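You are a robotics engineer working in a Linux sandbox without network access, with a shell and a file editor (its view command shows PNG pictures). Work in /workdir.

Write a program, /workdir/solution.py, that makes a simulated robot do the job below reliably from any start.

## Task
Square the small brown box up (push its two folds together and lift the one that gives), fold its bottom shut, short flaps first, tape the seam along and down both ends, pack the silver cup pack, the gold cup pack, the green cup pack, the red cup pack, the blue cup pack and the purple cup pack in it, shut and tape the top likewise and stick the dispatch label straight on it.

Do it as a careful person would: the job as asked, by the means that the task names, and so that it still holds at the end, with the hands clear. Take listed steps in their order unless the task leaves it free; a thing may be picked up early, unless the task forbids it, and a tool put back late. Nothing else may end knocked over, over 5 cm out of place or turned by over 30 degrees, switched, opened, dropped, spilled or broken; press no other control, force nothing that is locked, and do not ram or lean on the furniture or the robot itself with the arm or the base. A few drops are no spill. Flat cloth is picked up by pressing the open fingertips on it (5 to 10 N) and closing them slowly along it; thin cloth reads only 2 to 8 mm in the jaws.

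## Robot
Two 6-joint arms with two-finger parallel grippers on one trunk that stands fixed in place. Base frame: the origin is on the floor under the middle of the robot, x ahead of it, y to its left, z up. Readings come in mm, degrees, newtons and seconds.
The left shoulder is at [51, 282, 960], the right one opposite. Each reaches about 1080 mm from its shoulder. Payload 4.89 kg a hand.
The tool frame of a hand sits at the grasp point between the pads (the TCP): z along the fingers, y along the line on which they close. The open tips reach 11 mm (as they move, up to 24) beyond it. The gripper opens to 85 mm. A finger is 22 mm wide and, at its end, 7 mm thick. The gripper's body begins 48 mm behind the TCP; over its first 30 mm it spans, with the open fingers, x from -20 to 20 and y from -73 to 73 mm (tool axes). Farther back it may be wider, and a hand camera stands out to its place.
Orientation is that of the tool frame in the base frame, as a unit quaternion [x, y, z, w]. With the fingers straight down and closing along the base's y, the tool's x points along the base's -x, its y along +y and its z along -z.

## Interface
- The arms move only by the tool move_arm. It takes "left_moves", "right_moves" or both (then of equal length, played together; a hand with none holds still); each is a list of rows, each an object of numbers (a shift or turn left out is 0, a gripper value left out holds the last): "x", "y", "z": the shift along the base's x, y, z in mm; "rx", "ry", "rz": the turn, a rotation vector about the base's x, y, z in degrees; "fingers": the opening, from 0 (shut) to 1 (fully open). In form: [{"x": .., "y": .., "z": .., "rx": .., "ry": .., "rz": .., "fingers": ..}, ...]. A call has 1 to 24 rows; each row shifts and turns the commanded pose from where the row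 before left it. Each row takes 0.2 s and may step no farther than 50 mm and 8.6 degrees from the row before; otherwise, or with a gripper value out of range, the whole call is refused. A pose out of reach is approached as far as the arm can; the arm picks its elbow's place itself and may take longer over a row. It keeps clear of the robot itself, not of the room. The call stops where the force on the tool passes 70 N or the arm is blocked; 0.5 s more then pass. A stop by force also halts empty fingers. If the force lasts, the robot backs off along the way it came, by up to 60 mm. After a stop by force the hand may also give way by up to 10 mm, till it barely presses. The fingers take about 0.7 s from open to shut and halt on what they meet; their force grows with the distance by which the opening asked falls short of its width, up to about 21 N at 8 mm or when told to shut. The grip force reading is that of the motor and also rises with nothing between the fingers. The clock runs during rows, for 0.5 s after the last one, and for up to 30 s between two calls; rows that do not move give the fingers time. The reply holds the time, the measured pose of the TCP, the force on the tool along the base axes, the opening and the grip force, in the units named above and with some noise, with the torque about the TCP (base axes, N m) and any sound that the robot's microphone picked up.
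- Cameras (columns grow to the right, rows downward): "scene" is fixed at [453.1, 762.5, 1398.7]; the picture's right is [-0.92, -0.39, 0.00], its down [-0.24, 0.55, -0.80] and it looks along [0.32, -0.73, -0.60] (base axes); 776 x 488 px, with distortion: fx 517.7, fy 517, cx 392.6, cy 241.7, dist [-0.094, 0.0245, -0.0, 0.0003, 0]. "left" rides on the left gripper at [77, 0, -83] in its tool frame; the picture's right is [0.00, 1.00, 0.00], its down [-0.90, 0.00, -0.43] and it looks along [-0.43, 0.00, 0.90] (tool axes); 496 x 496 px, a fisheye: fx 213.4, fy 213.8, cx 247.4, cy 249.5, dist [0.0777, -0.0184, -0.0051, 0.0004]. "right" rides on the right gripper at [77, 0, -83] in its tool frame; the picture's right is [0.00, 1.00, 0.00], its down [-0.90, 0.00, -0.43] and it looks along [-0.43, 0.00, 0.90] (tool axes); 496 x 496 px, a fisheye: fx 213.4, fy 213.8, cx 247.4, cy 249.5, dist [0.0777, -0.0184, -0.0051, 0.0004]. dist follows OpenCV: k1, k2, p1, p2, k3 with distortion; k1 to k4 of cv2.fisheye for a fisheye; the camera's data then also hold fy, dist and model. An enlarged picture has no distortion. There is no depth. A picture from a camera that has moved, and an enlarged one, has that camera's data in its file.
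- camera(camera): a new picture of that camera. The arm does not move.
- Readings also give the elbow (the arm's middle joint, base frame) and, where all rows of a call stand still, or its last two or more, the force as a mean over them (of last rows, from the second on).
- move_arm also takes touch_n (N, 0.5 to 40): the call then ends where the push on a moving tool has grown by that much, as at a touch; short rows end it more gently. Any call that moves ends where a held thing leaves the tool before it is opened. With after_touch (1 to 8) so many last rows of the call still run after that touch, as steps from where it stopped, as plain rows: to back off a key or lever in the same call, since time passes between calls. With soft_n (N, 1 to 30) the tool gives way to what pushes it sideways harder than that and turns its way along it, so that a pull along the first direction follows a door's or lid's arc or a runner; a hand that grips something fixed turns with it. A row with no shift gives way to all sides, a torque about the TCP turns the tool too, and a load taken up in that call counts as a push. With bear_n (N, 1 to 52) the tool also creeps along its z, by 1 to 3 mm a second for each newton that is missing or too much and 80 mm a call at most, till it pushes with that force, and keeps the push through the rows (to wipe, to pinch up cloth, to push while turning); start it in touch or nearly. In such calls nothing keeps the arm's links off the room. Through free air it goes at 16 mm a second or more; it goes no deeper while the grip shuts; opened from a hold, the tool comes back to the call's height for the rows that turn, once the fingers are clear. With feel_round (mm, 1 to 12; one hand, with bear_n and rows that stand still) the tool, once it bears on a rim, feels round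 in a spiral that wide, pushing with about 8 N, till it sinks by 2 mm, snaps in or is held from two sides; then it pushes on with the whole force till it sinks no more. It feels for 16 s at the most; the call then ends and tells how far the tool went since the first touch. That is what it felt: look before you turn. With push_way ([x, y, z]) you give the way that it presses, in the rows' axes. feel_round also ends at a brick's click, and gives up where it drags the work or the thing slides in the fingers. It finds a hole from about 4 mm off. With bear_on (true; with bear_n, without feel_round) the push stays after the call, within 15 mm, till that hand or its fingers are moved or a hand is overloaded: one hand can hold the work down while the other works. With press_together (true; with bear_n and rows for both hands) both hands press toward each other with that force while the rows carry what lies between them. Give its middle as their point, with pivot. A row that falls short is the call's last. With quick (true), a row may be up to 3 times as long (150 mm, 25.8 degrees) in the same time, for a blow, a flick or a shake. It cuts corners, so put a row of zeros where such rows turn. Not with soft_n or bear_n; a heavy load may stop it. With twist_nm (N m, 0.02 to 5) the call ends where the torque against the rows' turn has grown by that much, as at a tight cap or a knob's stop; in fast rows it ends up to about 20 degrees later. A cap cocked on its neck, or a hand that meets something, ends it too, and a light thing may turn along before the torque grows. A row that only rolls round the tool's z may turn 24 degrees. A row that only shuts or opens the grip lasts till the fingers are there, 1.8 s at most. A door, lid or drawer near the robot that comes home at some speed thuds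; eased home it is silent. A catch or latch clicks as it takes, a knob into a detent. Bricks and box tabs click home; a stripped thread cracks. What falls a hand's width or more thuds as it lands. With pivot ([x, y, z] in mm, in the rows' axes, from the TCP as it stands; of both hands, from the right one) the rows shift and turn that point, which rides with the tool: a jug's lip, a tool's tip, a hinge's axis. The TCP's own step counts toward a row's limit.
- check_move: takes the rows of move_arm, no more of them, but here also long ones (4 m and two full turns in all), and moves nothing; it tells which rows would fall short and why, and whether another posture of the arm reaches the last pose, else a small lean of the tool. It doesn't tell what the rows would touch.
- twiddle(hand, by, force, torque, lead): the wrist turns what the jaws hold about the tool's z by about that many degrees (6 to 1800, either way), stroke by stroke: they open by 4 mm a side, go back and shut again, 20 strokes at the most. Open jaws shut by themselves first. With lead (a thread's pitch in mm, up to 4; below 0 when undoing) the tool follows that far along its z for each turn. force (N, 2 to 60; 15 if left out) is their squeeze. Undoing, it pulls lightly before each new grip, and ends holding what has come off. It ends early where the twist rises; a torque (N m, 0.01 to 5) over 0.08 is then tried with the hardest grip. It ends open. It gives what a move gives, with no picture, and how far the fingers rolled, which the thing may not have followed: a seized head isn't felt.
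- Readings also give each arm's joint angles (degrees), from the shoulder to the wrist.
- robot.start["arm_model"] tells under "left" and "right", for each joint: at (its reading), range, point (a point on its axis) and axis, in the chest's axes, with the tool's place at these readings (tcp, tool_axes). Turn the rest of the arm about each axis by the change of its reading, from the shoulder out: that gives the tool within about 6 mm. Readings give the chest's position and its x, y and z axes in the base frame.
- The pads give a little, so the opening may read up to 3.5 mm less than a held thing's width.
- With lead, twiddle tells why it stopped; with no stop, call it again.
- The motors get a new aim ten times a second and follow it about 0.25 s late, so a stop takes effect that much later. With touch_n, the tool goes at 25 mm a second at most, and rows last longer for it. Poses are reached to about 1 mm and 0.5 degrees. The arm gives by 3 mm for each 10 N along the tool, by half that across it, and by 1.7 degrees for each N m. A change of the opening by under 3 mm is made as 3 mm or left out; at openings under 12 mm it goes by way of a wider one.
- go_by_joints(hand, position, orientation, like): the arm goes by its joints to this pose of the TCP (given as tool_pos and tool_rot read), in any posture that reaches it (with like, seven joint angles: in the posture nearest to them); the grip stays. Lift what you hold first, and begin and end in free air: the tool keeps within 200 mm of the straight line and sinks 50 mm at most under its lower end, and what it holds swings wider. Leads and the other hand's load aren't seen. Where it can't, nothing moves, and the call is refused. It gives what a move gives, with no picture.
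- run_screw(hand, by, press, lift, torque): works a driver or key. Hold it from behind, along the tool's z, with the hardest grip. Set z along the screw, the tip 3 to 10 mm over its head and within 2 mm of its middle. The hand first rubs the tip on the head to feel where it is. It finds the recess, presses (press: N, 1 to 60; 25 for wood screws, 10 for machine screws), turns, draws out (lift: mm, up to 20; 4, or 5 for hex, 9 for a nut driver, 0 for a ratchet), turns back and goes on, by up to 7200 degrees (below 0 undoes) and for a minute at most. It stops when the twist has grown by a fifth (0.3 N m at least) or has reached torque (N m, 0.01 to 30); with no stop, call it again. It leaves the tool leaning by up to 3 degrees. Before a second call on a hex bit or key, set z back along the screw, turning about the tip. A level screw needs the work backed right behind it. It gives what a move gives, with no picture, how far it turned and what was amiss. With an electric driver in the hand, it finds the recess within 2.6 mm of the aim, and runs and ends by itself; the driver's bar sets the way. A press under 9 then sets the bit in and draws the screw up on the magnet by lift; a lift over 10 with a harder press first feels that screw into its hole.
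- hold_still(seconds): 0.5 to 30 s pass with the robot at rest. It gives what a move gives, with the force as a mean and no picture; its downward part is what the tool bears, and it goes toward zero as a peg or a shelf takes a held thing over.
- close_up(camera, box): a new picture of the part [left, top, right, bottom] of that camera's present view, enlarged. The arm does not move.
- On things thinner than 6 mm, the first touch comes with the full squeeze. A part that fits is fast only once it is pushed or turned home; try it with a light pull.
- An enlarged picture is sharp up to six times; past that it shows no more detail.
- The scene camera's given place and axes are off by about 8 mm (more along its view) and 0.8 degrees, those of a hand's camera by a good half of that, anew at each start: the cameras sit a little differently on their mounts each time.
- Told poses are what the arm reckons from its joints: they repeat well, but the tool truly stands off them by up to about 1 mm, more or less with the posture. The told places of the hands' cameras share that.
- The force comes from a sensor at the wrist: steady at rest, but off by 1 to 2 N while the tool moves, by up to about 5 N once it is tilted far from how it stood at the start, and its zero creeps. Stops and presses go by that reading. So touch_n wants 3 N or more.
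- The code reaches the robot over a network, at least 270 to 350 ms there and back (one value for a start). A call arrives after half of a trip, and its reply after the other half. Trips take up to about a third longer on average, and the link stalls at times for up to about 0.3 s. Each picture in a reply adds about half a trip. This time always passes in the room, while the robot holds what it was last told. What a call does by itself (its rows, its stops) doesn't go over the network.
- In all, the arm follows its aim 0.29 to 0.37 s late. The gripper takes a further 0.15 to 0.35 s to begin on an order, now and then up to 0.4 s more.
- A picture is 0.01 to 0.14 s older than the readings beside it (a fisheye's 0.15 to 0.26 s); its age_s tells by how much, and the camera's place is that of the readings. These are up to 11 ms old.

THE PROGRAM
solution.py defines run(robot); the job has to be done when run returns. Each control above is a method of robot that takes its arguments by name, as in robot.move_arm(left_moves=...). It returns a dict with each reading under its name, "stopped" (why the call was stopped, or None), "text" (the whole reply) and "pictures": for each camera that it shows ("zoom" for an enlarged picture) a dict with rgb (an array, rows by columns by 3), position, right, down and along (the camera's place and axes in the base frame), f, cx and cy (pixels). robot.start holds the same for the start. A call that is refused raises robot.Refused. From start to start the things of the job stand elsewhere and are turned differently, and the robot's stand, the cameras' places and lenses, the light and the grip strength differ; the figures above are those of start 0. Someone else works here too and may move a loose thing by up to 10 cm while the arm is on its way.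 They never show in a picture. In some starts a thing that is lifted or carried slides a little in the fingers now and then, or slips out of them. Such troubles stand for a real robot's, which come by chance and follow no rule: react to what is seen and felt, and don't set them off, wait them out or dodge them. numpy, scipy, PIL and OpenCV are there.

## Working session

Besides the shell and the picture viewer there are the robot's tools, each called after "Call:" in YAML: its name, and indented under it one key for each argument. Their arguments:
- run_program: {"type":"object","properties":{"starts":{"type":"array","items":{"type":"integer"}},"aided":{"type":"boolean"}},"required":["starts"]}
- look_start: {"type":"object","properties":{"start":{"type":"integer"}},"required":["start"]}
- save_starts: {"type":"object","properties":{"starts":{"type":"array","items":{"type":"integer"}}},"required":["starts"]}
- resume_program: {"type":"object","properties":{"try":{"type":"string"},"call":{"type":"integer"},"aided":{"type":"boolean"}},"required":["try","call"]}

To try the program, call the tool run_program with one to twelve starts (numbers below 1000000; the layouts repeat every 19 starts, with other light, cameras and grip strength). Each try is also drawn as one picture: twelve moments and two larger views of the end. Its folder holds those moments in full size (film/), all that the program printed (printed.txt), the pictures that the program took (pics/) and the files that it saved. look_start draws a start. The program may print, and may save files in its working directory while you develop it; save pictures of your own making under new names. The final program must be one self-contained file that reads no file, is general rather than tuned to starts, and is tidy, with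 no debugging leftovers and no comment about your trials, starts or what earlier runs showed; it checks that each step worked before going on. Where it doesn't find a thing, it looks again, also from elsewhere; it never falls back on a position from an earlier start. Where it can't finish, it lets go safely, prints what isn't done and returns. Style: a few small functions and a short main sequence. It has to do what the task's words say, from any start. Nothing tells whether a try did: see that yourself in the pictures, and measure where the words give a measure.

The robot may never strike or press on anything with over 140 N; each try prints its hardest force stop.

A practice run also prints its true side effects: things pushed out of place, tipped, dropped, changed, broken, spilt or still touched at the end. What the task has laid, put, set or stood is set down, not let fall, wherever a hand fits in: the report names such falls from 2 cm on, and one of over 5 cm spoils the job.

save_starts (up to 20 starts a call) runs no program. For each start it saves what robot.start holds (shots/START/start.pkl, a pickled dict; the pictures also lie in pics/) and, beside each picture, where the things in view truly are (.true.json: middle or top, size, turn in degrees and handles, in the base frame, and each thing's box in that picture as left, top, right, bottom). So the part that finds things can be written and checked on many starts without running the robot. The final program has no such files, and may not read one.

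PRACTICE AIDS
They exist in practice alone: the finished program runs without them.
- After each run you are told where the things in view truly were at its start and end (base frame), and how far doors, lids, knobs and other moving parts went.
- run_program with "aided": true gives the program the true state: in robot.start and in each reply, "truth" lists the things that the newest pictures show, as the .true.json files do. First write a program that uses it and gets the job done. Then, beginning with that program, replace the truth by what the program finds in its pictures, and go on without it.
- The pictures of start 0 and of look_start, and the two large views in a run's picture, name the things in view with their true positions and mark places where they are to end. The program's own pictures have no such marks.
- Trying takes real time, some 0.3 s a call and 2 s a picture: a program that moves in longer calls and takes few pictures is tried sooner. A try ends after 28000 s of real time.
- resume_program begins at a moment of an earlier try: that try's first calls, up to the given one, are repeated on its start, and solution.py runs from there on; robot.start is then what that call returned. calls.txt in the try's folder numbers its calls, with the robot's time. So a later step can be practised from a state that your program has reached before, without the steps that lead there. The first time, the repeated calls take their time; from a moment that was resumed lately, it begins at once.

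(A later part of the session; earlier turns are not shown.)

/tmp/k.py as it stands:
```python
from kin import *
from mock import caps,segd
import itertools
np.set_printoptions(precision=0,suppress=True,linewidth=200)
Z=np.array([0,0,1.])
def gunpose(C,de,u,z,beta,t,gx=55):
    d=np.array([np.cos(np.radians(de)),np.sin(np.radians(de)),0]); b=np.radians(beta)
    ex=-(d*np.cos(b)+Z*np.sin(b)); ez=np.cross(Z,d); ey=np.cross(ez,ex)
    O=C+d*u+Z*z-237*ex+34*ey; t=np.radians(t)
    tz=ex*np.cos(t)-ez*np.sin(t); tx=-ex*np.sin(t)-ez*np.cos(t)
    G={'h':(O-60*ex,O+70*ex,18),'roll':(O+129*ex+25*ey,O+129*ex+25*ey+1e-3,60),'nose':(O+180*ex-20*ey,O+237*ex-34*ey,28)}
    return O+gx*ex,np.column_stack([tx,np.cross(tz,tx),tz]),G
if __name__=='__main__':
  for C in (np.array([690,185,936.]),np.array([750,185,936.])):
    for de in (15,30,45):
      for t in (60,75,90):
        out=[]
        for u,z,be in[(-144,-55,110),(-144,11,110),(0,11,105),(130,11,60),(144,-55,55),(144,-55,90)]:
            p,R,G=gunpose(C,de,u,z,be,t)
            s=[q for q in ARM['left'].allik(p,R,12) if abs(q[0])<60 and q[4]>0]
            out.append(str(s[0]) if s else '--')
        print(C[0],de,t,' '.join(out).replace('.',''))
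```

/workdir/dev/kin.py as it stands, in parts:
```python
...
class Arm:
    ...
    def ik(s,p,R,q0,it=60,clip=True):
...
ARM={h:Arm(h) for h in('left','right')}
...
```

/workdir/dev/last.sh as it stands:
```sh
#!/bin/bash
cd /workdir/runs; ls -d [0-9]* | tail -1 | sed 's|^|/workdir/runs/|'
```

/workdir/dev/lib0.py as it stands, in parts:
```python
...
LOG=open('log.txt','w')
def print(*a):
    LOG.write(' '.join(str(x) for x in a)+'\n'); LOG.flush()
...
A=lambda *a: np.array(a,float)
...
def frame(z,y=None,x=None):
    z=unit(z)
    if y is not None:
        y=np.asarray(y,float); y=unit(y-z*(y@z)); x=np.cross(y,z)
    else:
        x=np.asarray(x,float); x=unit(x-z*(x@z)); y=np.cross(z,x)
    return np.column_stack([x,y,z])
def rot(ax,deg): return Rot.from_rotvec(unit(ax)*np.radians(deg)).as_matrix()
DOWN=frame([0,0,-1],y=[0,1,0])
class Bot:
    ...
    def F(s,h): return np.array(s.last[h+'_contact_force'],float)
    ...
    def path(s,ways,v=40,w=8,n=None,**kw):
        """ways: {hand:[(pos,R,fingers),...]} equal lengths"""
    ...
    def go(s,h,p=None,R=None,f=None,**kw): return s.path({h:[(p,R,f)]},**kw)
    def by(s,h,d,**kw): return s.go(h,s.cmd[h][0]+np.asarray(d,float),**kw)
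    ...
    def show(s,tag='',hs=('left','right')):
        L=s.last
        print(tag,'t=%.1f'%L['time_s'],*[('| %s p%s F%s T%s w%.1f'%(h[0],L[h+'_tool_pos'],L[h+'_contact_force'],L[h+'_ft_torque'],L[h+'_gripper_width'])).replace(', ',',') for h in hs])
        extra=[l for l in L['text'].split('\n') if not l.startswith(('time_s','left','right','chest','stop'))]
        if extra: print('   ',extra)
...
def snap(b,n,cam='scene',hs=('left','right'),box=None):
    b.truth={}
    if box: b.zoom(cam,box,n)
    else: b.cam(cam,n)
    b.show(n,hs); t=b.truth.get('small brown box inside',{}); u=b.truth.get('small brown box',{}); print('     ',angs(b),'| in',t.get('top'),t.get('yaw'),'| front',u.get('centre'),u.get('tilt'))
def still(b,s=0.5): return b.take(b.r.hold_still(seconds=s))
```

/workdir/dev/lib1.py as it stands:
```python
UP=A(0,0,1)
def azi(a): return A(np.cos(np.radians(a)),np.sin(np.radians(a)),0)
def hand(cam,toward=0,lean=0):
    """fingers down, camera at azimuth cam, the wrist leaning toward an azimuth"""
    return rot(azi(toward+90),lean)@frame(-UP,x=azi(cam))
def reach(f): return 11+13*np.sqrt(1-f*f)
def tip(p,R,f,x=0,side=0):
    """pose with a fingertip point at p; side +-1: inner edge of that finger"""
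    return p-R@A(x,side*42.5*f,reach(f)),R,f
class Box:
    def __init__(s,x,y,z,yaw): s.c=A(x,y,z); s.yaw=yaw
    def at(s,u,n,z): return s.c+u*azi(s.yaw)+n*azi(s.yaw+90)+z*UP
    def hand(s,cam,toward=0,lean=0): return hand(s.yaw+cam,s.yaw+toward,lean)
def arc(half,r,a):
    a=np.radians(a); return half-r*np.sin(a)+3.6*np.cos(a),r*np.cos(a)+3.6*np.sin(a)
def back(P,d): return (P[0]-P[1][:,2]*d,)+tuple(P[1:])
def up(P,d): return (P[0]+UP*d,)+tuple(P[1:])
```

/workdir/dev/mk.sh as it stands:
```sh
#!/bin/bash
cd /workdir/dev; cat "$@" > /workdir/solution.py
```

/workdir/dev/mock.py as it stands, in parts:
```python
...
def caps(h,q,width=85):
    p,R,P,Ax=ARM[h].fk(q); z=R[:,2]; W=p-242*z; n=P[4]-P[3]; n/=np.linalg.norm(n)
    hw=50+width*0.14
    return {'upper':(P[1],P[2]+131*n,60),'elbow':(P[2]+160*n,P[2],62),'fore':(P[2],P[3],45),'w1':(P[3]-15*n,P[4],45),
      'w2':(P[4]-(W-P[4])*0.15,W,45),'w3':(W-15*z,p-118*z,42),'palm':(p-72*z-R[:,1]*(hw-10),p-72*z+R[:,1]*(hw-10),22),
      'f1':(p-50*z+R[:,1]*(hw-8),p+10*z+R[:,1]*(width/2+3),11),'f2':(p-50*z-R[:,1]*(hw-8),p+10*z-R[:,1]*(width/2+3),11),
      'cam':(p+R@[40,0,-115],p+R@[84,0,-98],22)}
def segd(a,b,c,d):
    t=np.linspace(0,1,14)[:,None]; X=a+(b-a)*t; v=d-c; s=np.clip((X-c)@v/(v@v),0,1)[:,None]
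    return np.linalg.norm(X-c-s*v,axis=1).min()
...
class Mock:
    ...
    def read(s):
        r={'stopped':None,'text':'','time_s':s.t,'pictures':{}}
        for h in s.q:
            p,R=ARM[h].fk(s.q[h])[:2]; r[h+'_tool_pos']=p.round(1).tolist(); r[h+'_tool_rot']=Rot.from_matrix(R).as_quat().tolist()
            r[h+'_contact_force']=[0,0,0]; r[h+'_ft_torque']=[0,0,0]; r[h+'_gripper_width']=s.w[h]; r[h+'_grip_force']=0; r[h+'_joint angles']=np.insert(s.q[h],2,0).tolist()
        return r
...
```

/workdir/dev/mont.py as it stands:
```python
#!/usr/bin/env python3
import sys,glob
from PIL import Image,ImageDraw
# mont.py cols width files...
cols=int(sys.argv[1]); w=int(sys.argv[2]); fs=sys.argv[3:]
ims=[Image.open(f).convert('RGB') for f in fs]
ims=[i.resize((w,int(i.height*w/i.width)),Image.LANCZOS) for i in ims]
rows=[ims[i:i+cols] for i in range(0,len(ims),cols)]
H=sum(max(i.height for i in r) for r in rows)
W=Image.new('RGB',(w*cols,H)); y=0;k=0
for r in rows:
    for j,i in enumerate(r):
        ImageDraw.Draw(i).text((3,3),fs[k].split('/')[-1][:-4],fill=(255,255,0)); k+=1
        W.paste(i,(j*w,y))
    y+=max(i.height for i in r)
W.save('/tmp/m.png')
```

```bash
cd /workdir; cat > /tmp/k2.py <<'E'
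import sys; sys.path.insert(0,'/tmp')
from k import *
import os; os.chdir('/tmp'); exec(open('/workdir/dev/lib0.py').read().replace('def print','def print_')); exec(open('/workdir/dev/lib1.py').read())
def cl(q1,q2,G):
    a=caps('left',q1,22); a.update(G); c=caps('right',q2,85)
    return min((round(segd(*u[:2],*v[:2])-u[2]-v[2]),n+'/'+m) for n,u in a.items() for m,v in c.items())
for C in ((740,150),(680,170)):
  for de in (15,25):
    B=Box(*C,936,de); ql=np.array([5,5,135,190,50,130.]); Ls=[]
    for u,z,be in[(-144,-55,110),(-144,11,110),(-105,11,110)]:
        p,R,G=gunpose(B.c,de,u,z,be,60,50); ql,e=ARM['left'].ik(p,R,ql); Ls.append((ql,G))
    for d0 in (0,30):
      for az in (-135,-120,-45,0):
        for lean in (20,35,50):
            R=B.hand(az if az<-90 else az-180,az,lean); p,R,f=tip(B.at(d0,0,0),R,1,x=11 if az<-90 else -11)
            q,e=ARM['right'].ik(p,R,[28,45,46,91,90,28])
            if e<1: print(C,de,d0,az,lean,q,min(cl(a,q,G) for a,G in Ls))
E
dev/py /tmp/k2.py
```

```text
(740, 150) 15 0 -135 20 [ 28.7  50.2  52.1 119.6  79.8 -29.7] (26, 'f2/w2')
(740, 150) 15 0 -135 35 [ 26.3  45.6  68.1 144.   71.5 -28.6] (20, 'nose/palm')
(740, 150) 15 0 -135 50 [ 24.   45.8  78.1 167.9  63.3 -25. ] (2, 'nose/palm')
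(740, 150) 15 0 -120 20 [ 27.6  51.5  49.  114.3  75.4 -45.6] (31, 'nose/f1')
(740, 150) 15 0 -120 35 [ 24.3  47.   64.  135.   63.7 -45. ] (20, 'nose/palm')
(740, 150) 15 0 -120 50 [ 21.3  47.1  73.6 155.9  51.9 -41.2] (9, 'nose/palm')
(740, 150) 15 30 -135 20 [ 28.2  55.3  42.6 115.1  79.6 -30.2] (39, 'f2/w2')
(740, 150) 15 30 -135 35 [ 25.9  49.5  60.8 140.5  71.2 -29. ] (31, 'roll/w2')
(740, 150) 15 30 -135 50 [ 23.7  49.2  71.5 164.5  63.  -25.3] (27, 'nose/palm')
(740, 150) 15 30 -120 20 [ 27.2  56.9  38.7 109.3  75.3 -46.1] (57, 'f2/w2')
(740, 150) 15 30 -120 35 [ 24.   51.2  56.1 131.1  63.5 -45.4] (44, 'nose/palm')
(740, 150) 15 30 -120 50 [ 21.   50.7  66.6 152.3  51.7 -41.5] (33, 'nose/palm')
(740, 150) 25 0 -135 20 [ 27.9  51.   50.2 116.3  76.8 -40.3] (10, 'f2/w2')
(740, 150) 25 0 -135 35 [ 24.9  46.4  65.7 138.4  66.  -39.4] (14, 'roll/w2')
(740, 150) 25 0 -135 50 [ 22.1  46.6  75.4 160.6  55.4 -35.4] (2, 'nose/palm')
(740, 150) 25 0 -120 20 [ 27.   52.8  45.7 109.5  73.1 -56.3] (28, 'f2/w2')
(740, 150) 25 0 -120 35 [ 23.3  48.6  59.8 126.7  59.7 -56.6] (20, 'nose/palm')
(740, 150) 25 0 -120 50 [ 20.   48.3  69.  144.1  46.  -54.1] (9, 'nose/palm')
(740, 150) 25 30 -135 20 [ 27.8  56.6  39.7 111.3  76.7 -40.4] (25, 'f2/w2')
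(740, 150) 25 30 -135 35 [ 24.9  50.7  57.6 134.7  66.  -39.4] (17, 'roll/w2')
(740, 150) 25 30 -135 50 [ 22.2  50.3  68.2 157.2  55.4 -35.3] (23, 'roll/w2')
(740, 150) 25 30 -120 20 [ 27.   59.1  33.8 103.8  73.1 -56.4] (44, 'f2/w2')
(740, 150) 25 30 -120 35 [ 23.4  53.3  50.9 122.6  59.7 -56.6] (44, 'nose/palm')
(740, 150) 25 30 -120 50 [ 20.2  52.5  61.2 140.5  46.1 -53.8] (33, 'nose/palm')
(680, 170) 15 0 -135 20 [ 32.1  45.1  61.7 124.6  80.8 -26.4] (32, 'f2/w2')
(680, 170) 15 0 -135 35 [ 29.9  41.3  76.2 148.8  73.3 -25.4] (20, 'nose/palm')
(680, 170) 15 0 -135 50 [ 27.7  42.   85.6 172.9  65.9 -22.1] (2, 'nose/palm')
(680, 170) 15 0 -120 20 [ 31.   46.   59.3 119.9  76.2 -42.3] (31, 'nose/f1')
(680, 170) 15 0 -120 35 [ 27.7  42.3  73.  140.7  65.1 -41.6] (20, 'nose/palm')
(680, 170) 15 0 -120 50 [ 24.6  42.9  82.  162.2  53.9 -37.8] (9, 'nose/palm')
(680, 170) 15 0 -45 20 [30.1 64.4 18.  72.1 72.8 58.5] (32, 'nose/f2')
(680, 170) 15 30 -135 20 [ 31.5  49.3  54.  121.   80.6 -27. ] (44, 'f2/w2')
(680, 170) 15 30 -135 35 [ 29.3  44.8  69.8 145.7  73.  -25.9] (35, 'roll/w2')
(680, 170) 15 30 -135 50 [ 27.2  45.1  79.7 169.9  65.5 -22.5] (27, 'nose/palm')
(680, 170) 15 30 -120 20 [ 30.4  50.3  51.3 116.1  76.1 -42.8] (57, 'nose/palm')
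(680, 170) 15 30 -120 35 [ 27.2  46.   66.2 137.4  64.9 -42.1] (44, 'nose/palm')
(680, 170) 15 30 -120 50 [ 24.2  46.2  75.8 159.   53.6 -38.2] (33, 'nose/palm')
(680, 170) 25 0 -135 20 [ 31.3  45.6  60.3 121.7  77.7 -36.9] (15, 'f2/w2')
(680, 170) 25 0 -135 35 [ 28.4  41.9  74.3 143.8  67.6 -36. ] (18, 'roll/w2')
(680, 170) 25 0 -135 50 [ 25.6  42.6  83.5 166.4  57.6 -32.2] (2, 'nose/palm')
(680, 170) 25 0 -120 20 [ 30.3  46.9  56.9 115.7  73.8 -53. ] (31, 'nose/f1')
(680, 170) 25 0 -120 35 [ 26.6  43.5  69.5 133.1  60.8 -53.1] (20, 'nose/palm')
(680, 170) 25 0 -120 50 [ 23.2  43.9  78.2 151.4  47.5 -50.2] (9, 'nose/palm')
(680, 170) 25 30 -135 20 [ 31.1  50.2  51.8 117.8  77.6 -37.2] (29, 'f2/w2')
(680, 170) 25 30 -135 35 [ 28.2  45.7  67.3 140.6  67.5 -36.2] (21, 'roll/w2')
(680, 170) 25 30 -135 50 [ 25.5  45.9  77.  163.3  57.6 -32.2] (27, 'nose/palm')
(680, 170) 25 30 -120 20 [ 30.1  51.8  47.8 111.5  73.8 -53.2] (48, 'f2/w2')
(680, 170) 25 30 -120 35 [ 26.5  47.6  62.  129.7  60.7 -53.2] (44, 'nose/palm')
(680, 170) 25 30 -120 50 [ 23.2  47.5  71.3 148.2  47.6 -50.1] (33, 'nose/palm')
```

```bash
cd /workdir/dev; cat > e9.py <<'E'
MOCK_START={'left':([715,331,1007],rot([0,1,0],28)@DOWN),'right':([715,68,1006],rot([0,1,0],12)@DOWN)}
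def run(robot):
    b=Bot(robot)
    def both(L,R,**k): return b.path({'left':L,'right':R},**k)
    def ends(B,z,f): return [(B.at(131.8,0,z),B.hand(90),f)],[(B.at(-131.8,0,z),B.hand(90),f)]
    B=Box(700,200,933,90)
    both(*ends(B,75,.5)); both(*ends(B,75,0),n=6); both(*ends(B,78,0))
    P=[ends(Box(700,200-50*k/7,933,90-10*k),78,0) for k in range(1,8)]
    both([p[0][0] for p in P],[p[1][0] for p in P],w=5)
    B=Box(700,150,933,20)
    both(*ends(B,74,0)); both(*ends(B,74,.5),n=5); snap(b,'y')
    # short flaps
    RL=B.hand(-90,90,15); RR=B.hand(180,180,25)
    def Rt(a,r=60,o=0): u,z=arc(130,r,a); return tip(B.at(-u-o,12,z-4),RR,.5,x=float(np.interp(a,[60,70],[-11,11])))
    def L(a,r=78,o=0): u,z=arc(130,r,a); return tip(B.at(u+o,25,z-4),RL,1,x=-11,side=-1)
    both([(B.at(110,0,125),),(B.at(100,20,125),B.hand(180)),up(L(0,o=20),40),L(0,o=20)],[(B.at(-131.8,0,130),),up(Rt(0,o=20),60),up(Rt(0,o=20),30),Rt(0,o=20)]); snap(b,'s0')
    both([L(a) for a in(0,15,30,45,58)],[Rt(a) for a in(0,15,30,48,66)],v=8); still(b); snap(b,'s1')
    both([L(70,81),L(80,85),L(91,87)],[Rt(80),Rt(92,55),Rt(95,55)],v=8); still(b); snap(b,'s2')
    b.path({'right':[back(Rt(95,55),25),back(Rt(95,55),130)]}); still(b); snap(b,'s3')
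    RR=B.hand(-120,-120,45)
    def RRt(a,r=65,o=0): u,z=arc(90,r,a); return tip(B.at(0,-u-o,z),RR,0,x=float(np.interp(a,[40,50],[-11,11])))
    b.path({'right':[(B.at(-130,-130,130),B.hand(-140,-130,35),0),RRt(0,o=40)]})
    b.path({'right':[RRt(a) for a in(0,15,30)]},v=8); still(b); snap(b,'l1')
    b.path({'right':[RRt(a,r) for a,r in((45,62),(60,58),(75,52),(88,48))]},v=8); still(b); snap(b,'l2')
    b.by('right',[0,0,-8],v=2); still(b); snap(b,'l3')
    b.path({'left':[back(b.cmd['left'],120)]}); still(b); snap(b,'l4')
    def LL(a,r=65,o=0): u,z=arc(90,r,a); return tip(B.at(0,u+o,z),B.hand(-90,90,40),.6,x=float(np.interp(a,[45,55],[11,-11])))
    b.path({'left':[up(LL(0,o=25),60),LL(0,o=25)]})
    b.path({'left':[LL(a) for a in(0,15,30,45,60,75,90)]},v=8); still(b); snap(b,'r1')
    still(b,20)
    both([back(b.cmd['left'],100)],[back(b.cmd['right'],100)],v=15); still(b); snap(b,'r2')
    still(b,10); snap(b,'r3')
    b.go('left',A(650,420,1050),DOWN,1)
    RH=B.hand(-125,-125,35)
    def H(z): return tip(B.at(30,0,z),RH,1,x=11)
    b.path({'right':[H(90),H(60)]}); b.path({'right':[H(4)]},v=8); still(b); snap(b,'h1')
    b.path({'right':[H(-2)]},v=2); still(b); snap(b,'h2')
E
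./mk.sh lib0.py lib1.py e9.py;  ./py mock.py | cut -c1-230
```

```text
1 l p[ 700  332 1008] q[ -4  21  84 106  90  -4] step11 s5=1.00 r p[ 700   68 1008] q[28 45 46 91 90 28] step10 s5=1.00 clear 74 Rw3/fore
2 l p[ 700  332 1008] q[ -4  21  84 106  90  -4] step0 s5=1.00 r p[ 700   68 1008] q[28 45 46 91 90 28] step0 s5=1.00 clear 75 Lw3/fore
3 l p[ 700  332 1011] q[ -4  21  84 105  90  -4] step0 s5=1.00 r p[ 700   68 1011] q[28 45 46 91 90 28] step0 s5=1.00 clear 75 Lw3/fore
4 l p[ 824  195 1011] q[  7  44  49  92  90 -63] step5 s5=1.00 r p[ 576  105 1011] q[ 35  34  65  99  90 105] step6 s5=1.00 clear 75 Lw3/fore
5 l p[ 824  195 1007] q[  7  44  49  93  90 -63] step1 s5=1.00 r p[ 576  105 1007] q[ 35  34  65  99  90 105] step1 s5=1.00 clear 75 Rw3/fore
6 l p[ 824  195 1007] q[  7  44  49  93  90 -63] step0 s5=1.00 r p[ 576  105 1007] q[ 35  34  65  99  90 105] step0 s5=1.00 clear 75 Rw3/fore
7 l p[ 787  203 1058] q[ 6 37 53 90 90 26] step7 s5=1.00 r p[ 533  102 1065] q[ 40  19  89 131  98  18] step8 s5=0.98 clear 67 Lw2/Rw2
8 l p[ 799  204 1020] q[  2  34  66 106  76 113] step8 s5=0.97 r p[ 533  102 1005] q[ 40  22  94 140  98  18] step4 s5=0.99 clear 72 Lw3/fore
9 l p[716 174 987] q[  5  25  85 117  76 115] step1 s5=0.97 r p[617 133 978] q[ 37  33  81 138  97  16] step1 s5=0.99 clear 40 Lf1/Rf1
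10 l p[695 166 945] q[  6  25  92 124  77 116] step1 s5=0.97 r p[626 136 953] q[ 37  35  81 141  97  15] step1 s5=0.99 clear 8 Lf1/Rf1
11 r p[ 574  117 1070] q[ 38  23  81 129  98  17] step3 s5=0.99 clear 11 Lf1/Rf1
12 r p[ 741    0 1007] q[ 10  34  81 134  48 -63] step10 s5=0.75 clear 61 Lw2/Rpalm
13 r p[ 716   69 1000] q[ 16  36  81 140  51 -55] step1 s5=0.75 clear 41 Lcam/Rf1
14 r p[713 101 963] q[ 19  40  80 145  52 -52] step1 s5=0.77 clear 22 Lcam/Rpalm
15 r p[713 101 955] q[ 19  41  80 146  52 -52] step0 s5=0.78 clear 33 Lcam/Rw3
16 l p[ 684  196 1060] q[  3  17  85 108  76 114] step5 s5=0.97 clear 55 Lf1/Rf1
17 l p[ 652  282 1007] q[-15  11 108 123  50  96] step7 s5=0.77 clear 68 Lw3/fore
18 l p[690 179 960] q[ -4  22 105 140  52 111] step1 s5=0.77 clear 49 Lf1/Rf1
19 l p[ 668  239 1037] q[-10  12 104 123  51 103] step2 s5=0.77 r p[ 701   32 1026] q[ 13  30  85 137  50 -59] step2 s5=0.76 clear 65 Lf1/Rf1
20 l p[ 650  420 1050] q[-13  12  90 102  90 -13] step10 s5=0.79 clear 68 Rw3/fore
21 r p[ 729  163 1008] q[ 25  44  61 129  64 -44] step8 s5=0.80 clear 68 Rw3/fore
22 r p[729 163 952] q[ 25  46  65 136  64 -44] step1 s5=0.90 clear 70 Rw3/fore
23 r p[729 163 946] q[ 25  47  65 136  64 -44] step0 s5=0.90 clear 70 Rw3/fore
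```

```bash
cd /workdir/dev; sed -i 's/B.hand(180,180,25)/B.hand(180,180,35)/; s/Rt(92,55),Rt(95,55)/Rt(92,52),Rt(95,52)/; s/back(Rt(95,55),25),back(Rt(95,55),130)/up(back(Rt(95,52),25),10),up(back(Rt(95,52),90),50)/; s/\[60,70\]/[50,60]/' e9.py; ./mk.sh lib0.py lib1.py e9.py;  ./py mock.py | cut -c1-230 | sed -n 7,12p
```

```text
7 l p[ 787  203 1058] q[ 6 37 53 90 90 26] step7 s5=1.00 r p[ 531  101 1061] q[ 41  17  97 147 102  17] step8 s5=0.97 clear 69 Lw2/Rw2
8 l p[ 799  204 1020] q[  2  34  66 106  76 113] step8 s5=0.97 r p[ 531  101 1001] q[ 41  21 101 156 102  17] step4 s5=0.98 clear 72 Lw3/fore
9 l p[716 174 987] q[  5  25  85 117  76 115] step1 s5=0.97 r p[620 134 981] q[ 38  32  88 153 100  15] step1 s5=0.98 clear 34 Lf1/Rf1
10 l p[695 166 945] q[  6  25  92 124  77 116] step1 s5=0.97 r p[619 133 953] q[ 38  34  89 157 100  15] step1 s5=0.98 clear 12 Lf1/Rf1
11 r p[ 571  116 1076] q[ 40  21  89 144 101  16] step4 s5=0.98 clear 18 Lf1/Rf1
12 r p[ 741    0 1007] q[ 10  34  81 134  48 -63] step10 s5=0.75 clear 67 Rw3/fore
```

Call:
resume_program:
  try: "009_start20"
  call: 63
  aided: true

```text
start 20: the program ran to its end; ended at 236 s after 50 calls; force stops 0; side effects: none; picture: runs/011_start20/film.png
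truly, at the start (base frame, mm): small brown box middle [765.0, 290.0, 742.0], turned -90.0 degrees; silver cup pack middle [615.0, -101.0, 774.0], turned -43.0 degrees; small brown box inside top [720.0, 290.0, 833.0], turned -90.0 degrees; gold cup pack middle [734.0, -74.0, 774.0], turned -174.0 degrees; green cup pack middle [830.0, -95.0, 774.0], turned -81.0 degrees; red cup pack middle [652.0, -217.0, 774.0], turned -124.0 degrees; blue cup pack middle [813.0, -228.0, 774.0], turned 87.0 degrees; purple cup pack middle [910.0, -250.0, 774.0], turned -121.0 degrees; dispatch label middle [940.0, -130.0, 815.0], turned -90.0 degrees; small brown box back bottom flap middle [669.0, 110.0, 752.0], turned to 0.0 degrees (shut 90.0, open 0.0); small brown box front bottom flap middle [669.0, 290.0, 742.0], turned to 0.0 degrees (shut 90.0, open 0.0); small brown box left bottom flap middle [673.0, 330.0, 749.0], turned to 0.0 degrees (shut 90.0, open 0.0); small brown box right bottom flap middle [673.0, 70.0, 745.0], turned to -0.0 degrees (shut 90.0, open 0.0); small brown box back wall middle [765.0, 110.0, 752.0], turned to 178.0 degrees (shut 90.0, open 0.0); label feeder middle [966.0, -130.0, 777.0], turned -90.0 degrees; small brown box left wall middle [765.0, 330.0, 749.0], turned to 2.0 degrees (shut 90.0, open 0.0)
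truly, at the end (base frame, mm): small brown box middle [643.0, 386.0, 881.0], turned -174.0 degrees; small brown box inside top [652.0, 294.0, 926.0], turned -174.0 degrees; red cup pack middle [652.0, -217.0, 774.0], turned -124.0 degrees; purple cup pack middle [910.0, -250.0, 774.0], turned -121.0 degrees; small brown box front bottom flap middle [643.0, 386.0, 978.0], turned to -0.6 degrees (shut 90.0, open 0.0); small brown box back bottom flap middle [654.0, 203.0, 978.0], turned to 0.6 degrees (shut 90.0, open 0.0); small brown box back wall middle [654.0, 202.0, 881.0], turned to 92.2 degrees (shut 90.0, open 0.0); small brown box left bottom flap middle [762.0, 306.0, 970.0], turned to 23.4 degrees (shut 90.0, open 0.0); small brown box left wall middle [780.0, 307.0, 881.0], turned to 87.8 degrees (shut 90.0, open 0.0); small brown box back top flap middle [654.0, 203.0, 785.0], turned to 0.7 degrees (shut 90.0, open 0.0); small brown box right bottom flap middle [552.0, 283.0, 957.0], turned to 50.4 degrees (shut 90.0, open 0.0); small brown box left top flap middle [780.0, 307.0, 789.0], turned to 0.0 degrees (shut 90.0, open 0.0); small brown box right wall middle [517.0, 281.0, 881.0], turned to 87.8 degrees (shut 90.0, open 0.0); small brown box front top flap middle [643.0, 385.0, 785.0], turned to 0.6 degrees (shut 90.0, open 0.0); small brown box right top flap middle [517.0, 281.0, 789.0], turned to -0.0 degrees (shut 90.0, open 0.0); red tape gun middle [789.0, 542.0, 769.0], turned -10.0 degrees
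truly, parts that move: small brown box back bottom flap turns from 90 (shut) to 0 (open) degrees: 0 at the start, 0 to 3.1 on the way, 0.6 at the end; small brown box front bottom flap turns from 90 (shut) to 0 (open) degrees: 0 at the start, -1.4 to 1.2 on the way, -0.6 at the end; small brown box left bottom flap turns from 90 (shut) to 0 (open) degrees: 0 at the start, 0 to 23.4 on the way, 23.4 at the end; small brown box right bottom flap turns from 90 (shut) to 0 (open) degrees: -0 at the start, -0 to 90.5 on the way, 50.4 at the end; small brown box back wall turns from 90 (shut) to 0 (open) degrees: 178 at the start, 89.9 to 178 on the way, 92.2 at the end; small brown box left wall turns from 90 (shut) to 0 (open) degrees: 2 at the start, 2 to 90.1 on the way, 87.8 at the end; small brown box right wall turns from 90 (shut) to 0 (open) degrees: 89.4 at the start, 87.8 to 90.1 on the way, 87.8 at the end; small brown box right top flap turns from 90 (shut) to 0 (open) degrees: -0 at the start, -0 to -0 on the way, -0 at the end
```

```bash
cd /workdir; R=$(dev/last.sh); cut -c1-260 $R/log.txt | head -12; dev/mont.py 3 440 $R/y.png $R/s0.png $R/s1.png $R/s2.png $R/s3.png $R/l1.png
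```

```text
y t=131.4 | l p[824.3,195.0,1006.9] F[-0.5,-0.5,0.2] T[0.06,-0.09,0.03] w42.8 | r p[576.7,105.3,1007.1] F[-1.0,-0.8,-0.1] T[0.12,-0.15,0.04] w42.8
      bbf=0.0 bw=90.2 fbf=-1.2 lbf=-0.0 lw=89.8 rbf=0.0 rtf=-0.0 rw=89.8 | in [701.0, 151.0, 926.0] -160.0 | front [669.0, 237.0, 881.0] 90
s0 t=139.3 | l p[798.3,204.7,1020.5] F[0.5,0.2,0.4] T[-0.01,0.07,0.0] w85.1 | r p[531.0,101.6,1000.2] F[-1.3,-3.3,-0.7] T[0.41,-0.24,0.22] w42.8
      bbf=0.0 bw=90.2 fbf=-1.2 lbf=-0.0 lw=89.8 rbf=0.0 rtf=-0.0 rw=89.8 | in [701.0, 151.0, 926.0] -160.0 | front [669.0, 237.0, 881.0] 90
s1 t=145.5 | l p[715.2,173.7,987.3] F[0.4,0.0,0.7] T[0.01,0.07,0.01] w85.1 | r p[619.5,134.1,982.9] F[-4.3,-4.0,3.9] T[0.36,-0.41,0.15] w43.2
      bbf=0.0 bw=90.6 fbf=-1.2 lbf=23.4 lw=89.4 rbf=45.7 rtf=-0.0 rw=89.4 | in [729.0, 162.0, 926.0] -160.0 | front [698.0, 248.0, 881.0] 90
s2 t=150.6 | l p[693.9,166.9,944.8] F[0.0,0.6,0.1] T[-0.1,0.01,0.01] w85.1 | r p[619.4,134.0,955.3] F[-0.2,-2.4,5.1] T[0.34,-0.32,0.2] w42.5
      bbf=0.0 bw=91.7 fbf=-1.2 lbf=23.4 lw=88.3 rbf=90.5 rtf=-0.0 rw=88.3 | in [720.0, 161.0, 932.0] -158.0 | front [688.0, 247.0, 888.0] 90
s3 t=154.4 | l p[693.4,166.5,945.2] F[0.5,0.4,2.1] T[-0.04,0.1,0.01] w85.7 | r p[570.3,115.7,1075.9] F[-0.9,-3.0,-0.9] T[0.38,-0.22,0.21] w42.5
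      bbf=0.0 bw=91.9 fbf=-1.2 ftf=0.8 lbf=23.4 lw=88.1 rbf=87.2 rw=88.1 | in [721.0, 162.0, 926.0] -158.0 | front [687.0, 247.0, 881.0] 90
l1 t=162.5 | l p[693.0,167.1,945.8] F[-1.6,2.6,3.7] T[-0.04,0.19,-0.11] w86.0 | r p[717.9,66.5,1002.2] F[0.3,-8.0,5.9] T[0.13,-0.28,-0.28] w0.0
      bbf=3.1 btf=-0.2 bw=92.0 fbf=-1.2 lbf=23.4 lw=88.0 rbf=85.9 rw=88.0 | in [711.0, 185.0, 926.0] -156.0 | front [674.0, 269.0, 881.0] 90
```

View /tmp/m.png

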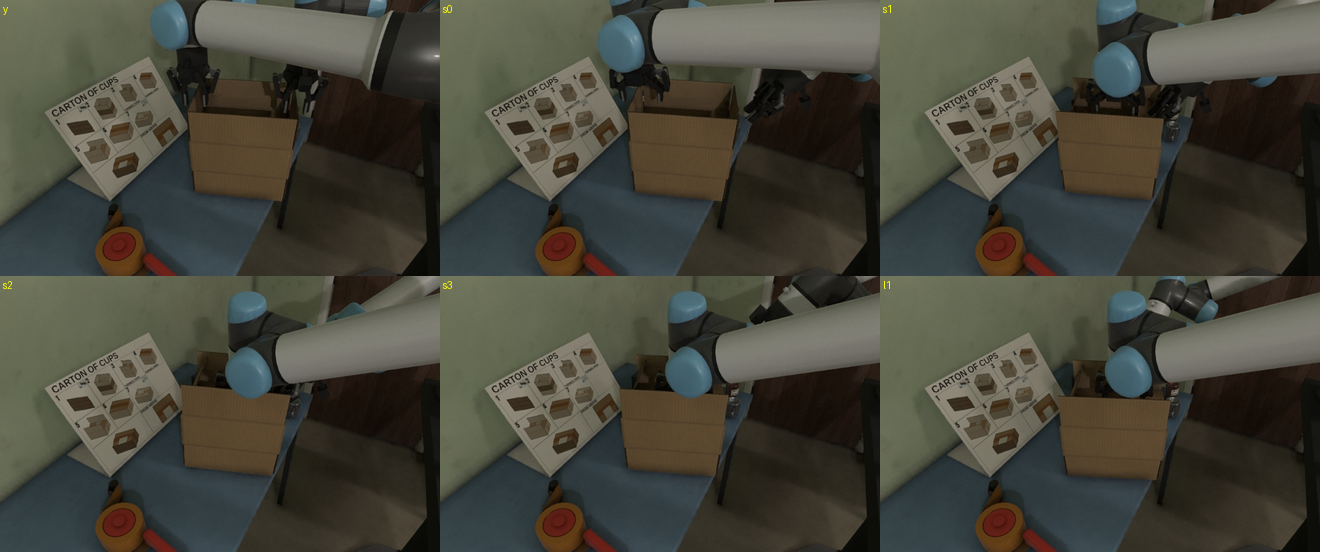

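```bash
cd /workdir/dev; head -14 ../runs/011_start20/calls.txt | cut -c1-120; cat > e9.py <<'E'
MOCK_START={'left':([824,195,1007],rot([0,0,1],-70)@DOWN),'right':([576,105,1007],rot([0,0,1],-70)@DOWN)}
def run(robot):
    b=Bot(robot)
    def both(L,R,**k): return b.path({'left':L,'right':R},**k)
    B=Box(700,150,933,20)
    spiral=lambda a:float(np.interp(a,[0,60,90],[80,56,52]))
    # short flaps
    RL=B.hand(-90,90,15); RR=B.hand(180,180,35)
    def Rt(a,o=0): u,z=arc(130,spiral(a),a); return tip(B.at(-u-o,12,z-4),RR,.5,x=float(np.interp(a,[50,60],[-11,11])))
    def L(a,r=None,o=0): u,z=arc(130,r or spiral(a),a); return tip(B.at(u+o,25,z-4),RL,1,x=-11,side=-1)
    both([(B.at(110,0,125),),(B.at(100,20,125),B.hand(180)),up(L(0,o=20),40),L(0,o=20)],[(B.at(-131.8,0,130),),up(Rt(0,o=20),60),up(Rt(0,o=20),30),Rt(0,o=20)]); still(b); snap(b,'s0')
    both([L(a) for a in(0,15,30)],[Rt(a) for a in(0,15,30)],v=8); still(b); snap(b,'s1')
    both([L(a) for a in(45,60)],[Rt(a) for a in(45,60)],v=8); still(b); snap(b,'s1b')
    both([L(70,52),L(75,52)],[Rt(80),Rt(96)],v=8); still(b); snap(b,'s1c')
    b.path({'left':[L(78,65),L(82,80),L(91,87)]},v=8); still(b); snap(b,'s2')
    b.path({'right':[up(back(Rt(95),25),10),up(back(Rt(95),90),50)]}); still(b); snap(b,'s3')
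    RR=B.hand(-120,-120,45)
    def RRt(a,o=0): u,z=arc(90,spiral(a),a); return tip(B.at(0,-u-o,z),RR,0,x=float(np.interp(a,[40,50],[-11,11])))
    b.path({'right':[(B.at(-130,-130,130),B.hand(-140,-130,35),0),RRt(0,o=40)]}); still(b); b.show()
    b.path({'right':[RRt(a) for a in(0,15,30)]},v=8); still(b); snap(b,'l1')
    b.path({'right':[RRt(a) for a in(45,60,75,88)]},v=8); still(b); snap(b,'l2')
    b.by('right',[0,0,-8],v=2); still(b); snap(b,'l3')
    b.path({'left':[back(b.cmd['left'],120)]}); still(b); snap(b,'l4')
    def LL(a,o=0): u,z=arc(90,spiral(a),a); return tip(B.at(0,u+o,z),B.hand(-90,90,40),.6,x=float(np.interp(a,[45,55],[11,-11])))
    b.path({'left':[up(LL(0,o=25),60),LL(0,o=25)]})
    b.path({'left':[LL(a) for a in(0,15,30,45,60,75,90)]},v=8); still(b); snap(b,'r1')
    still(b,20)
    both([back(b.cmd['left'],100)],[back(b.cmd['right'],100)],v=15); still(b); snap(b,'r2')
    still(b,10); snap(b,'r3')
    b.go('left',A(650,420,1050),DOWN,1)
    RH=B.hand(-125,-125,35)
    def H(z): return tip(B.at(30,0,z),RH,1,x=11)
    b.path({'right':[H(90),H(60)]}); b.path({'right':[H(4)]},v=8); still(b); snap(b,'h1')
    b.path({'right':[H(-2)]},v=2); still(b); snap(b,'h2')
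E
./mk.sh lib0.py lib1.py e9.py;  ./py mock.py | cut -c1-230 | grep -c SHORT; tail -50 ../runs/011_start20/calls.txt | head -9 | cut -c1-150
```

```text
1 3.5 s move_arm
2 5.2 s move_arm
3 8.0 s move_arm
4 9.3 s hold_still
5 13.1 s move_arm
6 16.8 s move_arm
7 21.8 s move_arm
8 23.1 s hold_still
9 23.4 s camera
10 25.9 s move_arm
11 27.2 s hold_still
12 27.5 s camera
13 30.3 s move_arm
14 31.6 s hold_still
0
64 119.5 s move_arm
65 122.3 s move_arm
66 123.4 s move_arm
67 127.3 s move_arm
68 128.4 s move_arm
69 131.4 s move_arm
70 131.7 s camera
71 135.8 s move_arm
72 139.3 s move_arm
```

Call:
resume_program:
  try: "011_start20"
  call: 69
  aided: true

```text
start 20: the program ran to its end; ended at 243 s after 51 calls; force stops 0; side effects: none; picture: runs/012_start20/film.png
truly, at the start (base frame, mm): small brown box middle [765.0, 290.0, 742.0], turned -90.0 degrees; silver cup pack middle [615.0, -101.0, 774.0], turned -43.0 degrees; small brown box inside top [720.0, 290.0, 833.0], turned -90.0 degrees; gold cup pack middle [734.0, -74.0, 774.0], turned -174.0 degrees; green cup pack middle [830.0, -95.0, 774.0], turned -81.0 degrees; red cup pack middle [652.0, -217.0, 774.0], turned -124.0 degrees; blue cup pack middle [813.0, -228.0, 774.0], turned 87.0 degrees; purple cup pack middle [910.0, -250.0, 774.0], turned -121.0 degrees; dispatch label middle [940.0, -130.0, 815.0], turned -90.0 degrees; small brown box back bottom flap middle [669.0, 110.0, 752.0], turned to 0.0 degrees (shut 90.0, open 0.0); small brown box front bottom flap middle [669.0, 290.0, 742.0], turned to 0.0 degrees (shut 90.0, open 0.0); small brown box left bottom flap middle [673.0, 330.0, 749.0], turned to 0.0 degrees (shut 90.0, open 0.0); small brown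 box right bottom flap middle [673.0, 70.0, 745.0], turned to -0.0 degrees (shut 90.0, open 0.0); small brown box back wall middle [765.0, 110.0, 752.0], turned to 178.0 degrees (shut 90.0, open 0.0); label feeder middle [966.0, -130.0, 777.0], turned -90.0 degrees; small brown box left wall middle [765.0, 330.0, 749.0], turned to 2.0 degrees (shut 90.0, open 0.0)
truly, at the end (base frame, mm): small brown box middle [660.0, 376.0, 881.0], turned 179.0 degrees; small brown box inside top [658.0, 284.0, 926.0], turned 179.0 degrees; red cup pack middle [652.0, -217.0, 774.0], turned -124.0 degrees; purple cup pack middle [910.0, -250.0, 774.0], turned -121.0 degrees; small brown box front bottom flap middle [660.0, 377.0, 978.0], turned to -0.6 degrees (shut 90.0, open 0.0); small brown box back bottom flap middle [654.0, 194.0, 978.0], turned to 1.3 degrees (shut 90.0, open 0.0); small brown box back wall middle [654.0, 192.0, 881.0], turned to 90.9 degrees (shut 90.0, open 0.0); small brown box left bottom flap middle [755.0, 283.0, 959.0], turned to 48.3 degrees (shut 90.0, open 0.0); small brown box left wall middle [789.0, 282.0, 881.0], turned to 89.1 degrees (shut 90.0, open 0.0); small brown box back top flap middle [654.0, 193.0, 785.0], turned to 0.8 degrees (shut 90.0, open 0.0); small brown box right bottom flap middle [562.0, 285.0, 955.0], turned to 53.4 degrees (shut 90.0, open 0.0); small brown box left top flap middle [789.0, 282.0, 789.0], turned to -0.0 degrees (shut 90.0, open 0.0); small brown box right wall middle [525.0, 286.0, 881.0], turned to 89.1 degrees (shut 90.0, open 0.0); small brown box front top flap middle [660.0, 375.0, 785.0], turned to 1.4 degrees (shut 90.0, open 0.0); small brown box right top flap middle [525.0, 287.0, 789.0],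 turned to 0.0 degrees (shut 90.0, open 0.0); red tape gun middle [789.0, 542.0, 769.0], turned -10.0 degrees
truly, parts that move: small brown box back bottom flap turns from 90 (shut) to 0 (open) degrees: 0 at the start, 0 to 13.4 on the way, 1.3 at the end; small brown box front bottom flap turns from 90 (shut) to 0 (open) degrees: 0 at the start, -1.3 to 0.6 on the way, -0.6 at the end; small brown box left bottom flap turns from 90 (shut) to 0 (open) degrees: 0 at the start, 0 to 83.8 on the way, 48.3 at the end; small brown box right bottom flap turns from 90 (shut) to 0 (open) degrees: -0 at the start, -0 to 92 on the way, 53.4 at the end; small brown box back wall turns from 90 (shut) to 0 (open) degrees: 178 at the start, 89.9 to 178 on the way, 90.9 at the end; small brown box left wall turns from 90 (shut) to 0 (open) degrees: 2 at the start, 2 to 90.1 on the way, 89.1 at the end; small brown box right wall turns from 90 (shut) to 0 (open) degrees: 89.4 at the start, 87.9 to 90.1 on the way, 89.1 at the end; small brown box left top flap turns from 90 (shut) to 0 (open) degrees: 0 at the start, 0 to 0 on the way, -0 at the end
```

```bash
cd /workdir; R=$(dev/last.sh); cut -c1-200 $R/log.txt | sed 's/ T\[[^]]*\]//g'
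```

```text
s0 t=139.9 | l p[797.2,204.5,1022.7] F[0.6,0.6,-0.1] w85.1 | r p[530.3,100.7,1020.8] F[-1.6,-2.4,-0.3] w42.8
      bbf=0.0 bw=90.2 fbf=-1.2 lbf=-0.0 ltf=0.0 lw=89.8 rbf=0.0 rw=89.8 | in [701.0, 151.0, 926.0] -160.0 | front [669.0, 237.0, 881.0] 90
s1 t=144.8 | l p[745.9,186.3,1006.1] F[2.1,0.8,4.5] w85.1 | r p[580.7,119.5,1003.4] F[-3.9,-4.4,4.0] w43.2
      bbf=0.0 bw=90.2 fbf=-1.2 lbf=28.3 lw=89.8 rbf=27.1 rtf=-0.0 rw=89.8 | in [701.0, 151.0, 926.0] -160.0 | front [669.0, 237.0, 881.0] 90
s1b t=149.0 | l p[731.3,180.7,975.8] F[1.8,0.3,3.2] w85.1 | r p[612.7,131.5,985.3] F[-5.2,-4.5,0.5] w43.2
      bbf=0.0 bw=90.3 fbf=-1.2 lbf=59.1 lw=89.7 rbf=53.1 rtf=0.0 rw=89.7 | in [707.0, 153.0, 926.0] -160.0 | front [676.0, 240.0, 881.0] 90
s1c t=153.0 | l p[728.5,179.2,961.8] F[0.3,1.2,4.1] w86.0 | r p[619.4,133.7,953.3] F[0.6,-2.0,4.3] w43.2
      bbf=0.0 bw=90.3 fbf=-1.2 lbf=71.2 lw=89.7 rbf=91.1 rtf=0.0 rw=89.7 | in [707.0, 153.0, 926.0] -160.0 | front [676.0, 240.0, 881.0] 90
s2 t=157.4 | l p[692.3,166.9,945.4] F[-0.9,-1.2,2.2] w85.7 | r p[618.4,133.5,952.8] F[-2.0,-2.9,3.3] w43.2
      bbf=0.0 bw=90.3 fbf=-1.3 lbf=83.8 lw=89.7 rbf=92.0 rtf=0.0 rw=89.7 | in [706.0, 153.0, 926.0] -160.0 | front [675.0, 239.0, 881.0] 90
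s3 t=161.2 | l p[692.5,167.1,946.3] F[-0.7,-0.3,3.9] w85.7 | r p[569.8,114.9,1075.7] F[-1.1,-2.7,-1.3] w42.8
      bbf=0.0 bw=90.3 fbf=-1.3 ftf=0.6 lbf=83.4 lw=89.7 rbf=87.1 rw=89.7 | in [706.0, 153.0, 926.0] -160.0 | front [675.0, 240.0, 881.0] 90
 t=166.2 | l p[692.6,167.3,946.2] F[-1.0,-0.3,3.8] w85.7 | r p[741.2,-0.7,1022.1] F[-3.3,-4.1,2.6] w0.0
l1 t=170.7 | l p[692.4,167.8,946.3] F[-1.4,2.1,3.7] w85.1 | r p[716.4,68.0,1005.1] F[-1.1,-8.9,7.8] w0.0
      bbf=13.4 bw=90.3 fbf=-1.3 ftf=9.8 lbf=83.2 lw=89.7 rbf=86.7 rw=89.7 | in [701.0, 169.0, 926.0] -160.0 | front [669.0, 255.0, 880.0] 90
l2 t=175.4 | l p[692.5,167.6,945.9] F[-0.8,1.5,3.0] w85.1 | r p[711.2,104.4,964.3] F[-1.9,-6.1,4.6] w0.0
      bbf=3.4 btf=-2.2 bw=92.1 fbf=-1.3 lbf=59.1 lw=87.9 rbf=87.2 rw=87.9 | in [689.0, 220.0, 926.0] -155.0 | front [651.0, 303.0, 881.0] 90
l3 t=179.3 | l p[692.5,167.6,945.9] F[-1.0,1.5,3.0] w85.1 | r p[711.3,103.7,955.7] F[-0.9,-5.7,5.0] w0.0
      bbf=2.7 btf=-2.2 bw=92.1 fbf=-1.3 lbf=59.1 lw=87.9 rbf=87.2 rw=87.9 | in [689.0, 220.0, 926.0] -155.0 | front [651.0, 303.0, 881.0] 90
l4 t=182.9 | l p[682.1,195.9,1060.7] F[0.1,-0.1,-0.2] w85.1 | r p[711.3,104.4,955.0] F[-2.3,-3.7,2.9] w0.0
      bbf=1.5 btf=-1.3 bw=91.2 fbf=-1.3 lbf=48.4 lw=88.8 rbf=53.5 rw=88.8 | in [691.0, 224.0, 926.0] -156.0 | front [653.0, 308.0, 881.0] 90
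r1 t=192.0 | l p[683.0,191.3,961.0] F[2.1,0.1,1.4] w51.1 | r p[711.1,105.0,955.1] F[-3.3,-3.6,2.8] w0.0
      bbf=1.3 btf=1.0 bw=90.8 fbf=0.6 lbf=48.3 lw=89.2 rbf=62.6 rw=89.2 | in [683.0, 221.0, 926.0] -160.0 | front [652.0, 307.0, 882.0] 90
r2 t=217.2 | l p[661.6,251.1,1036.8] F[1.7,-0.4,0.4] w51.1 | r p[698.3,35.3,1025.6] F[-3.3,-3.5,2.9] w0.0
      bbf=1.3 bw=90.9 fbf=0.1 ftf=1.4 lbf=48.3 lw=89.1 rbf=53.5 rw=89.1 | in [682.0, 223.0, 926.0] -160.0 | front [651.0, 310.0, 881.0] 90
r3 t=228.7 | l p[661.6,251.1,1036.8] F[1.8,0.0,0.3] w51.1 | r p[698.3,35.3,1025.6] F[-2.9,-3.2,3.1] w0.0
      bbf=1.3 bw=90.9 fbf=0.1 ftf=1.4 lbf=48.3 lw=89.1 rbf=53.5 rw=89.1 | in [682.0, 223.0, 926.0] -160.0 | front [651.0, 310.0, 881.0] 90
h1 t=238.9 | l p[648.0,420.6,1050.5] F[-0.2,-0.3,-0.3] w85.1 | r p[728.4,162.4,952.5] F[-1.8,-3.1,2.5] w85.1
      bbf=1.3 btf=0.8 bw=90.9 fbf=-0.6 lbf=48.3 ltf=-0.0 lw=89.1 rbf=53.4 | in [658.0, 284.0, 926.0] 179.0 | front [660.0, 376.0, 881.0] 90
h2 t=242.5 | l p[648.0,420.6,1050.5] F[-0.3,0.0,-0.1] w85.1 | r p[728.0,162.2,946.2] F[-2.8,-3.1,2.6] w85.1
      bbf=1.3 btf=0.8 bw=90.9 fbf=-0.6 lbf=48.3 ltf=-0.0 lw=89.1 rbf=53.4 | in [658.0, 284.0, 926.0] 179.0 | front [660.0, 376.0, 881.0] 90
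```

```bash
cd /workdir/dev; tail -2 ../runs/012_start20/calls.txt; cat > e10.py <<'E'
MOCK_START={'left':([648,420,1050],DOWN),'right':([728,162,946],frame([.2,.5,-.8],x=[-.2,-1,0]))}
def run(robot):
    b=Bot(robot)
    def both(L,R,**k): return b.path({'left':L,'right':R},**k)
    B=Box(657,284,932,-1.5)
    spiral=lambda a:float(np.interp(a,[0,60,90],[80,58,54]))
    def P(s,a,o=0): u,z=arc(90,spiral(a),a); return tip(B.at(0,s*(u+o-2),z),B.hand(90*s,90*s,20),.6,x=-11)
    both([P(1,0,40)],[P(-1,0,40)]); both([P(1,0,20)],[P(-1,0,20)]); still(b); snap(b,'a')
    for a in(5,10,20,30,45,60,75,90):
        both([P(1,a)],[P(-1,a)],v=6); still(b); snap(b,'f%d'%a,'left')
        if abs(b.F('left')[1])>18: break
    both([back(b.cmd['left'],100)],[back(b.cmd['right'],100)],v=15); still(b); snap(b,'r2')
E
./mk.sh lib0.py lib1.py e10.py;  ./py mock.py | cut -c1-230 | sed -n '1,2p;9,12p'
```

```text
119 242.5 s hold_still
120 242.8 s camera
1 l p[ 661  433 1028] q[ -22   16   89   96   72 -115] step9 s5=0.95 r p[ 653  135 1028] q[ 28  37  61 109  73 -59] step3 s5=0.93 clear 71 Rw3/fore
2 l p[ 660  413 1028] q[ -20   16   89   97   71 -113] step2 s5=0.95 r p[ 654  155 1028] q[ 30  40  58 108  73 -57] step3 s5=0.96 clear 72 Lw3/fore
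9 l p[658 336 966] q[ -13   18   97  109   71 -105] step1 s5=0.94 r p[656 232 966] q[ 34  50  49 111  74 -52] step0 s5=0.96 clear 71 Lw3/fore
10 l p[658 336 952] q[ -13   18   98  111   71 -105] step1 s5=0.94 r p[656 232 952] q[ 34  51  50 113  74 -52] step1 s5=0.96 clear 71 Lw3/fore
11 l p[ 659  370 1046] q[ -16   14   88   97   71 -109] step2 s5=0.94 r p[ 655  198 1046] q[ 32  44  47 103  74 -54] step2 s5=0.96 clear 71 Lw3/fore
```

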